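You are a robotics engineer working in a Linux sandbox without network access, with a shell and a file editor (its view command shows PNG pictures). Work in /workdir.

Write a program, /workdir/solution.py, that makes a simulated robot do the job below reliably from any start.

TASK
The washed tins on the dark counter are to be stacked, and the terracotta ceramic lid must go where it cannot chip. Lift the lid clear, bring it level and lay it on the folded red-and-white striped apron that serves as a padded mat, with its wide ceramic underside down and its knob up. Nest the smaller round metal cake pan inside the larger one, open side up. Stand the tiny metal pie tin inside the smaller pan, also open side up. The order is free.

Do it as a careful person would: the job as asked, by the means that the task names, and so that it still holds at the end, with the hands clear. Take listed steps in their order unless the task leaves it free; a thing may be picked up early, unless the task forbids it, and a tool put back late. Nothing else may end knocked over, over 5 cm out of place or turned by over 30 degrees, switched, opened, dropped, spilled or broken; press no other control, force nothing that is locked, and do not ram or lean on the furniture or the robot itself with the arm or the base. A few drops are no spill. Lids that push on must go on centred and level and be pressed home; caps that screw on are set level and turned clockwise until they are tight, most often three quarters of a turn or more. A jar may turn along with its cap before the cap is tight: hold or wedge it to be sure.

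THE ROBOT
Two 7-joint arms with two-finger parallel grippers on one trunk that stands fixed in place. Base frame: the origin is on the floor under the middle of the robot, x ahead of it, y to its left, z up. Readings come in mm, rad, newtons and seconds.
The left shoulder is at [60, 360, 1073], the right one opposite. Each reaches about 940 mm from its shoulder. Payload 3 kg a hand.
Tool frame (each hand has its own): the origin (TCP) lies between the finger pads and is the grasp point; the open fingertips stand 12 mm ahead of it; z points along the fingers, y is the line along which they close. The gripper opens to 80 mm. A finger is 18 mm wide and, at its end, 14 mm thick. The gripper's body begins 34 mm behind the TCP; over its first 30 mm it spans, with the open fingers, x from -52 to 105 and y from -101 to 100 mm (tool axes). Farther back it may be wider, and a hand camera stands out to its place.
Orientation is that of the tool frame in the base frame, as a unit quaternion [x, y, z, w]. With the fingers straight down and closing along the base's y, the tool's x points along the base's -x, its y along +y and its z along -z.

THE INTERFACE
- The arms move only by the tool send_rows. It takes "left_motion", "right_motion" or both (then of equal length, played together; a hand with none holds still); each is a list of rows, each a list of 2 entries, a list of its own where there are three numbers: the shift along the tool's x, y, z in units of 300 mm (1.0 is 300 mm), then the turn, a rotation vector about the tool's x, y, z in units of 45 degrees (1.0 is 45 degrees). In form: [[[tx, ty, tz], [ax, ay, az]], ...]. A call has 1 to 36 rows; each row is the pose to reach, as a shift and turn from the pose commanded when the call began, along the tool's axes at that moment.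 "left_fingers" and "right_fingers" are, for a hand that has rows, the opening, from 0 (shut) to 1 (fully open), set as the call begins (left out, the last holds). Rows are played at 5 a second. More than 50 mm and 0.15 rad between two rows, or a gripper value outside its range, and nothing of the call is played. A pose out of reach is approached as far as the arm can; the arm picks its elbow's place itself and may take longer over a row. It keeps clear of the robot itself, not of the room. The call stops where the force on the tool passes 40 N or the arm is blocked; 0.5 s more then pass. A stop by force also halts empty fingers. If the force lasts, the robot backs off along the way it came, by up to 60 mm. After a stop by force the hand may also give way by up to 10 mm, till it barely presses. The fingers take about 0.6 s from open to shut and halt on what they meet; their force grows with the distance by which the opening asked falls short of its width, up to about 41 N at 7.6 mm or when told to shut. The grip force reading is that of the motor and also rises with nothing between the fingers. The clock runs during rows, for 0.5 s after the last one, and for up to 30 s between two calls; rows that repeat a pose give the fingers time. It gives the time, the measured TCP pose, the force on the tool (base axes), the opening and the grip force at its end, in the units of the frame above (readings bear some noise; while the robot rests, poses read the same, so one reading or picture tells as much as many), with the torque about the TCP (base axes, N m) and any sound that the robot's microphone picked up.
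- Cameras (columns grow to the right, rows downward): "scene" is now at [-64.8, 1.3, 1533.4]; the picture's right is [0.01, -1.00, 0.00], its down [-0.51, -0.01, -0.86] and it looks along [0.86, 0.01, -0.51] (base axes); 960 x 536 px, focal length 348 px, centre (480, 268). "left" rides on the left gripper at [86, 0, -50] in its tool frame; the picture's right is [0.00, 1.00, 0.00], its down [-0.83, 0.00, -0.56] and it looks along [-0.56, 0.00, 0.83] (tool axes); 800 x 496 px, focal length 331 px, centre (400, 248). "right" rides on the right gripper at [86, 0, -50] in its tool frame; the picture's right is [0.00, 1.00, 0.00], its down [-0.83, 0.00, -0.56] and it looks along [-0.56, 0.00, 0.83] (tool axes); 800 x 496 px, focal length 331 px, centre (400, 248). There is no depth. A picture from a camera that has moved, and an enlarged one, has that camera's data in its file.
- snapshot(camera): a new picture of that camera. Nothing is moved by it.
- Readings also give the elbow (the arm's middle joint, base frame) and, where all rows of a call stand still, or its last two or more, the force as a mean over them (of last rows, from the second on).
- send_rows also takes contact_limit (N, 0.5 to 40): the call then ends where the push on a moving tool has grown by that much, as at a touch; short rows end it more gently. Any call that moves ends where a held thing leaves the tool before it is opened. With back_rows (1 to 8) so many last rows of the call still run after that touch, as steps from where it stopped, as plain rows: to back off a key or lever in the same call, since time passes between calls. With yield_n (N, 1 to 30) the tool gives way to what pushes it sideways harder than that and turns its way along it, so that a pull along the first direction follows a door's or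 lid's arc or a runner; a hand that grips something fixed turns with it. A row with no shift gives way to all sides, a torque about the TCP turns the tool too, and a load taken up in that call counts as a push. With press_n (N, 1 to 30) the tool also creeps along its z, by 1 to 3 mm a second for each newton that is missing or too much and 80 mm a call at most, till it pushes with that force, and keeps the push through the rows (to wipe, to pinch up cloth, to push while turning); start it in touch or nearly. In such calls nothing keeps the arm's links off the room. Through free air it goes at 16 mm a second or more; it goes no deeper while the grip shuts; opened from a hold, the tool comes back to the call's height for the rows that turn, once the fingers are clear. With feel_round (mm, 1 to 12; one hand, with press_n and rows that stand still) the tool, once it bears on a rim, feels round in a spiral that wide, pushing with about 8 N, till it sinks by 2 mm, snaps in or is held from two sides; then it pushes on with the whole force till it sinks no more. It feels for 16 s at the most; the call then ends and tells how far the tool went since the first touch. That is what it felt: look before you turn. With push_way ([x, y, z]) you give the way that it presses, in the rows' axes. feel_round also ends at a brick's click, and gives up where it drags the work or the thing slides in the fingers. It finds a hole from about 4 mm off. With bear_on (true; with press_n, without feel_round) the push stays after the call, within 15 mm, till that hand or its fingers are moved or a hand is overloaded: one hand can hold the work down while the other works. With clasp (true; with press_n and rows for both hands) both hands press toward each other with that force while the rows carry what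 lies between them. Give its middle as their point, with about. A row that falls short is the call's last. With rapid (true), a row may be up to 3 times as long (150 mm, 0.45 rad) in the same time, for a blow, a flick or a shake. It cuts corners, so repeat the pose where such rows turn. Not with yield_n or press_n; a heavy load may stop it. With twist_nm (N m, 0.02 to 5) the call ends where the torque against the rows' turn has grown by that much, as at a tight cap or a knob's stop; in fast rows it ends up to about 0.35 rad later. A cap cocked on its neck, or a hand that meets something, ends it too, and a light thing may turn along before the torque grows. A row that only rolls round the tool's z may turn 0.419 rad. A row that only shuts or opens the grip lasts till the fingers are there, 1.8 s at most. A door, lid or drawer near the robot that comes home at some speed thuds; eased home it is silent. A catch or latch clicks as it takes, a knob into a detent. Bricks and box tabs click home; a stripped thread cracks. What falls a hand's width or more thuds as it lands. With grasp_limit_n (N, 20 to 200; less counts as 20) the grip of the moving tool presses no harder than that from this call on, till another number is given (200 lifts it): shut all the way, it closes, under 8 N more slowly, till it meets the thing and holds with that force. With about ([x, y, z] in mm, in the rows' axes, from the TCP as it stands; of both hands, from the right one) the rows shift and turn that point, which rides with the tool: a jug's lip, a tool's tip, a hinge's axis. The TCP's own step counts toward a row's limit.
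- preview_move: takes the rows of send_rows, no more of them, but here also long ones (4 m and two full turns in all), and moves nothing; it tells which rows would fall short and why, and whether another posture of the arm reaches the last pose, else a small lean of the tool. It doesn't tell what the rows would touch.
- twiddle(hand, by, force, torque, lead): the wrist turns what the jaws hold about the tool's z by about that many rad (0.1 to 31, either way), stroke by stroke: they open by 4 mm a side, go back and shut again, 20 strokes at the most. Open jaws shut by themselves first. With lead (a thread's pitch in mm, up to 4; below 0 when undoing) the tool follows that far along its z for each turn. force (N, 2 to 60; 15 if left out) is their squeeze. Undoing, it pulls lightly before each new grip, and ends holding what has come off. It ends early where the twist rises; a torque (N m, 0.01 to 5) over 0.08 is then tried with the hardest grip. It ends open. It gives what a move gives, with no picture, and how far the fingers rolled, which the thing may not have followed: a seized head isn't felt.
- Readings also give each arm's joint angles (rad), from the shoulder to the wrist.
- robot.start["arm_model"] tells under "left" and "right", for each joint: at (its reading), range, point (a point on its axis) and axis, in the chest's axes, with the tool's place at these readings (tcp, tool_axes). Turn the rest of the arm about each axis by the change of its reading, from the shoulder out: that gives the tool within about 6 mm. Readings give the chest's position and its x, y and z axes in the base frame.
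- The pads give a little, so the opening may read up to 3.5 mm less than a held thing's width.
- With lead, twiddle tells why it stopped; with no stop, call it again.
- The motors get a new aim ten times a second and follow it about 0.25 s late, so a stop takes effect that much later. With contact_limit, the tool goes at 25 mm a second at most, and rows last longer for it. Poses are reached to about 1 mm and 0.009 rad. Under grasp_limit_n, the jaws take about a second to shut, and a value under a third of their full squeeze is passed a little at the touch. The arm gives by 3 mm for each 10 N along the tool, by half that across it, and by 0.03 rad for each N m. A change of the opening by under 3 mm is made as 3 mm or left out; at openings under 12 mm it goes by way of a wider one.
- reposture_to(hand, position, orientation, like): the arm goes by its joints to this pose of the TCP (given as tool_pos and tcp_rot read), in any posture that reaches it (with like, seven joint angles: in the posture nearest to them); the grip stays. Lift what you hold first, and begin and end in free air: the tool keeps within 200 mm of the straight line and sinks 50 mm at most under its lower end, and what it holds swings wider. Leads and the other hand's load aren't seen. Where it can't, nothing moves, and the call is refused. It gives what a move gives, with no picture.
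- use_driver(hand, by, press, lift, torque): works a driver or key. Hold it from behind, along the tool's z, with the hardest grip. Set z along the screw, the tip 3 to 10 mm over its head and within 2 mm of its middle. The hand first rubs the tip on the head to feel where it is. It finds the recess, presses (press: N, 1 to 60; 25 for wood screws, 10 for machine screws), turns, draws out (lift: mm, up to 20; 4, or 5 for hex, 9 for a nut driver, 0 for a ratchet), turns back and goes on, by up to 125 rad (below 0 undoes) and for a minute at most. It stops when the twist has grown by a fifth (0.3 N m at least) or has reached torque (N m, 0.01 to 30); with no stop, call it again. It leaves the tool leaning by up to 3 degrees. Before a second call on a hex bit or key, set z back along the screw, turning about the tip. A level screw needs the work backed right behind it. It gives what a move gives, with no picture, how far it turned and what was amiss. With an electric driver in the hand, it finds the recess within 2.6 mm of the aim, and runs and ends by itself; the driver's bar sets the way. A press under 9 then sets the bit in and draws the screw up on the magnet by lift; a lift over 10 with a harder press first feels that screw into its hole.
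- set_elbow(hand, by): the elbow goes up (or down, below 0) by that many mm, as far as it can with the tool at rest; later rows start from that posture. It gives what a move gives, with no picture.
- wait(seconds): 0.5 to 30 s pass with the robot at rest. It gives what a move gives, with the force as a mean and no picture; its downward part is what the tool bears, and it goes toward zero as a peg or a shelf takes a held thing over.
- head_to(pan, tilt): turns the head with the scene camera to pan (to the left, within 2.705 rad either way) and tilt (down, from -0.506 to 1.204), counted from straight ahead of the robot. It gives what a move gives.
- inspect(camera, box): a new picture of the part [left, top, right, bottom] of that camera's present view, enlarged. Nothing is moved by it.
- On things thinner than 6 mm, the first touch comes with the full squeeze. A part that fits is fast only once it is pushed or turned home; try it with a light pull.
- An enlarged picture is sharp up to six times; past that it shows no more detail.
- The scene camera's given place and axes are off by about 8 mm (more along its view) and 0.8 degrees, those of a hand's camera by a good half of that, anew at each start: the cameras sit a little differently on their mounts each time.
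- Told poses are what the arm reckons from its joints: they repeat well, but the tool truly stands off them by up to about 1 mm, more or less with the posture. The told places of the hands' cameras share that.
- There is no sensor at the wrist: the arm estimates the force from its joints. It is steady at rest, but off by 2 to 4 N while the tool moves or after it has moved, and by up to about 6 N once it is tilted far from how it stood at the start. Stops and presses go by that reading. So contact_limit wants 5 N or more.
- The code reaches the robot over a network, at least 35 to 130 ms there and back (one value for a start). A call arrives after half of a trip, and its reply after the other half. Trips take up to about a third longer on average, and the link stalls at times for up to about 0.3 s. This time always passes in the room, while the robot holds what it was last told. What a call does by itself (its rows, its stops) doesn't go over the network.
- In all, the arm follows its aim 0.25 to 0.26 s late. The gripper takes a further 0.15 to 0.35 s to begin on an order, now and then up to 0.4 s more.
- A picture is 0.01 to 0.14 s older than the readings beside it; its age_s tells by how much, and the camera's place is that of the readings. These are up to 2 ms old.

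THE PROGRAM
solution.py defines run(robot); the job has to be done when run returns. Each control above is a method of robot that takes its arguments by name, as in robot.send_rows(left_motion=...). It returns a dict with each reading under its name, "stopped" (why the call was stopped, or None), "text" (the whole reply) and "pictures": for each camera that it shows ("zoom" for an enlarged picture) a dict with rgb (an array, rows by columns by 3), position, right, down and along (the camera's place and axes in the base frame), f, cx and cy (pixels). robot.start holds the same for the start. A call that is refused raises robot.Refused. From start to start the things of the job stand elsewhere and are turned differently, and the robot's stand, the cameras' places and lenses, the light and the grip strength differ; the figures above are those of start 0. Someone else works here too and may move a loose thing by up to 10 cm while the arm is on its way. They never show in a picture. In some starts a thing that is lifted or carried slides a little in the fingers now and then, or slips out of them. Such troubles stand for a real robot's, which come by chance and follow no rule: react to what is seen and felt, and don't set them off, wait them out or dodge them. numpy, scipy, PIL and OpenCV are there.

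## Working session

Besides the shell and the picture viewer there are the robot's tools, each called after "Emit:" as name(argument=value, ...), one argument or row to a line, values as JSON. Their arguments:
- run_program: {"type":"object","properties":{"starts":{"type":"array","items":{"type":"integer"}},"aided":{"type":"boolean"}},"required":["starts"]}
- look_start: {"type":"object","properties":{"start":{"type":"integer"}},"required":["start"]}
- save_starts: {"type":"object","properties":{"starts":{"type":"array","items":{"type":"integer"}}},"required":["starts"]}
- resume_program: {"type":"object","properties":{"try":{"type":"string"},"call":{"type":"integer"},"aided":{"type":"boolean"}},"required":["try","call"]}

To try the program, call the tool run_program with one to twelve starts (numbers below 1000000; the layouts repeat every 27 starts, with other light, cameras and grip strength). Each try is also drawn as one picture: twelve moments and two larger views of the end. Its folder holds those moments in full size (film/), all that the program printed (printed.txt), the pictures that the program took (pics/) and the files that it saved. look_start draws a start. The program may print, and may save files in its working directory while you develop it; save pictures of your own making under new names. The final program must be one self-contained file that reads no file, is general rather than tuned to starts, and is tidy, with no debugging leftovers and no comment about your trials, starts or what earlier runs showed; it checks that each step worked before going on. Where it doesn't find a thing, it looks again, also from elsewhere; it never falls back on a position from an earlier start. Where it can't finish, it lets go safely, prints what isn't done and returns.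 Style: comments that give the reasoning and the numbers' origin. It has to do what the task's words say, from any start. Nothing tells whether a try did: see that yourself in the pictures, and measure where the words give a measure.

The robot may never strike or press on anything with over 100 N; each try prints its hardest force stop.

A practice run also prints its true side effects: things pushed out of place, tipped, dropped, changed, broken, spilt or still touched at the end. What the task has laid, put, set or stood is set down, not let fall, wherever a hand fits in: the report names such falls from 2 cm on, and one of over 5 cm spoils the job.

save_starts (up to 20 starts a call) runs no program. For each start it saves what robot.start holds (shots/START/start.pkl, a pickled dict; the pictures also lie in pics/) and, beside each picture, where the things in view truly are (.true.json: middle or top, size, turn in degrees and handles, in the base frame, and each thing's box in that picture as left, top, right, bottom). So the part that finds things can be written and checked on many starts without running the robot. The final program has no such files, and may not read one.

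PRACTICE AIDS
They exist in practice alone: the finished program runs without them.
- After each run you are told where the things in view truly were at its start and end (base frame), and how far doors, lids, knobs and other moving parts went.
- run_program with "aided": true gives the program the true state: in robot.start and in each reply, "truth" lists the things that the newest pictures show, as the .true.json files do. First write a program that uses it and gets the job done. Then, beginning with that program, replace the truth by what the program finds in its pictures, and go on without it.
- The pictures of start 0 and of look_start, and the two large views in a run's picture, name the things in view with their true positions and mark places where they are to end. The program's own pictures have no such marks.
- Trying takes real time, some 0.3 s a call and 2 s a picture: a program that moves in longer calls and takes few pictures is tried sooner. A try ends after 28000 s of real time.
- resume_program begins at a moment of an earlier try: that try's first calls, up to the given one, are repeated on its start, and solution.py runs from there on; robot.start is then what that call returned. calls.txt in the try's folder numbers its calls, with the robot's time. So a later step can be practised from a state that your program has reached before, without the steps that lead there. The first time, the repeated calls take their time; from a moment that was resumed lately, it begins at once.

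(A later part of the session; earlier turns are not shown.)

View /workdir/ends.png

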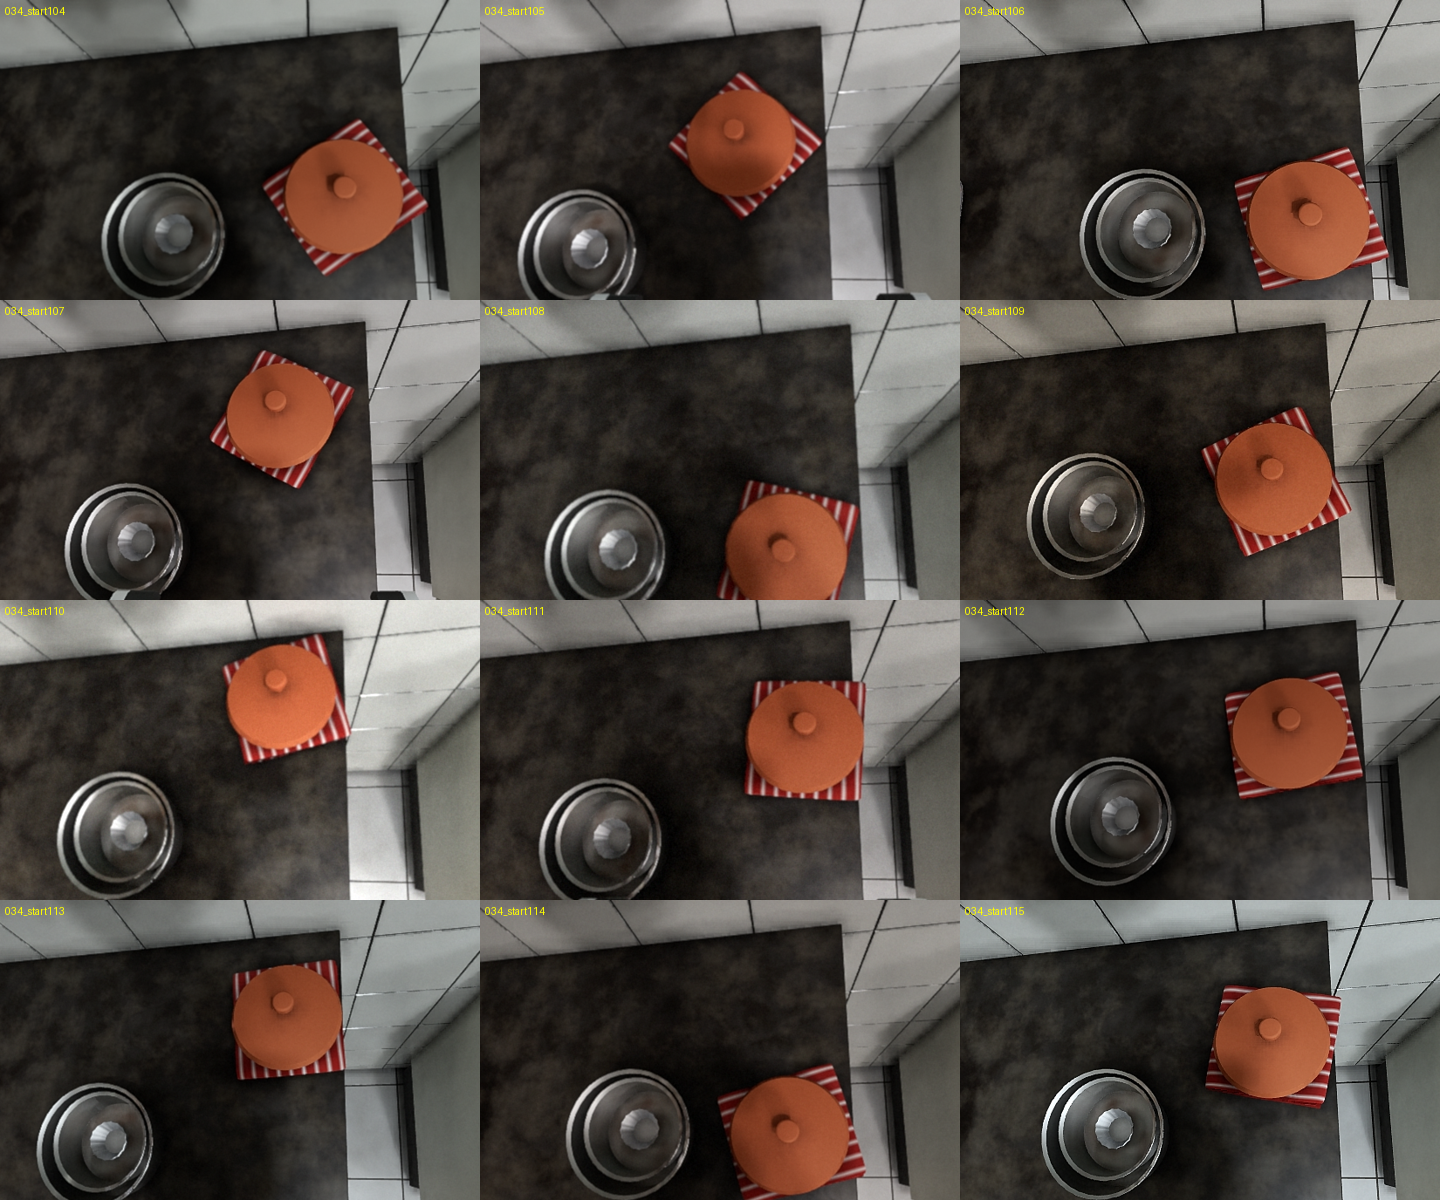

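```bash
cd /workdir && sed -n 85,150p runs/034_start104/calls.txt | awk '{printf "%s:%s:%s ", $1,$2,substr($4,1,4)}'; echo; ls runs/034_start104/pics | grep png | tail -48 | tr '\n' ' '; python3 - <<'E'
from PIL import Image, ImageDraw
import glob
a=[f'runs/034_start114/pics/{n}.png' for n in ('116_left','121_left','130_right','139_left')]
L=sorted(glob.glob('runs/034_start104/pics/*.png'))
L=[x for x in L if 105<int(x.split('/')[-1][:3])<165]
b=[x for x in L if 'right' in x][:12]
W,H=400,248
im=Image.new('RGB',(W*4,H*4))
for i,n in enumerate(a+b):
    p=Image.open(n).convert('RGB').resize((W,H))
    ImageDraw.Draw(p).text((5,5),n[9:],fill=(255,255,0))
    im.paste(p,((i%4)*W,(i//4)*H))
im.save('m100.png')
E
```

```text
85:123.0:send 86:125.0:send 87:126.5:send 88:129.9:send 89:133.2:send 90:135.8:send 91:135.9:snap 92:135.9:snap 93:142.4:send 94:142.5:snap 95:143.9:send 96:143.9:snap 97:146.3:send 98:149.3:send 99:150.4:send 100:150.5:snap 101:150.5:snap 102:154.9:send 103:157.1:send 104:160.5:send 105:163.4:send 106:163.4:snap 107:163.5:snap 108:170.8:send 109:170.8:snap 110:172.0:send 111:172.1:snap 112:174.5:send 113:177.2:send 114:178.4:send 115:178.5:snap 116:178.5:snap 117:180.2:send 118:180.2:snap 119:180.3:snap 120:181.8:send 121:181.8:snap 122:181.9:snap 123:183.3:send 124:183.4:snap 125:183.4:snap 126:184.4:send 127:185.6:send 128:187.8:send 129:189.0:send 130:189.1:snap 131:189.1:snap 132:191.3:send 133:194.7:send 134:198.4:send 135:198.5:snap 136:198.5:snap 137:204.4:send 138:204.5:snap 139:207.8:send 140:207.9:snap 141:210.1:send 142:212.8:send 143:214.0:send 144:214.0:snap 145:214.1:snap 146:215.8:send 147:215.9:snap 148:216.0:snap 149:217.7:send 150:217.8:snap 
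084_left.png 086_right.png 088_left.png 089_right.png 091_left.png 092_right.png 094_left.png 095_right.png 102_left.png 103_right.png 111_left.png 112_right.png 115_left.png 117_left.png 122_left.png 123_right.png 129_left.png 130_right.png 133_right.png 135_right.png 139_left.png 140_right.png 143_left.png 144_right.png 146_left.png 147_right.png 149_left.png 150_right.png 155_left.png 156_right.png 161_left.png 162_right.png 165_right.png 167_right.png 171_left.png 172_right.png 175_left.png 176_right.png 178_left.png 179_right.png 181_left.png 182_right.png 184_left.png 185_right.png 191_left.png 192_right.png 196_left.png 197_right.png 
```

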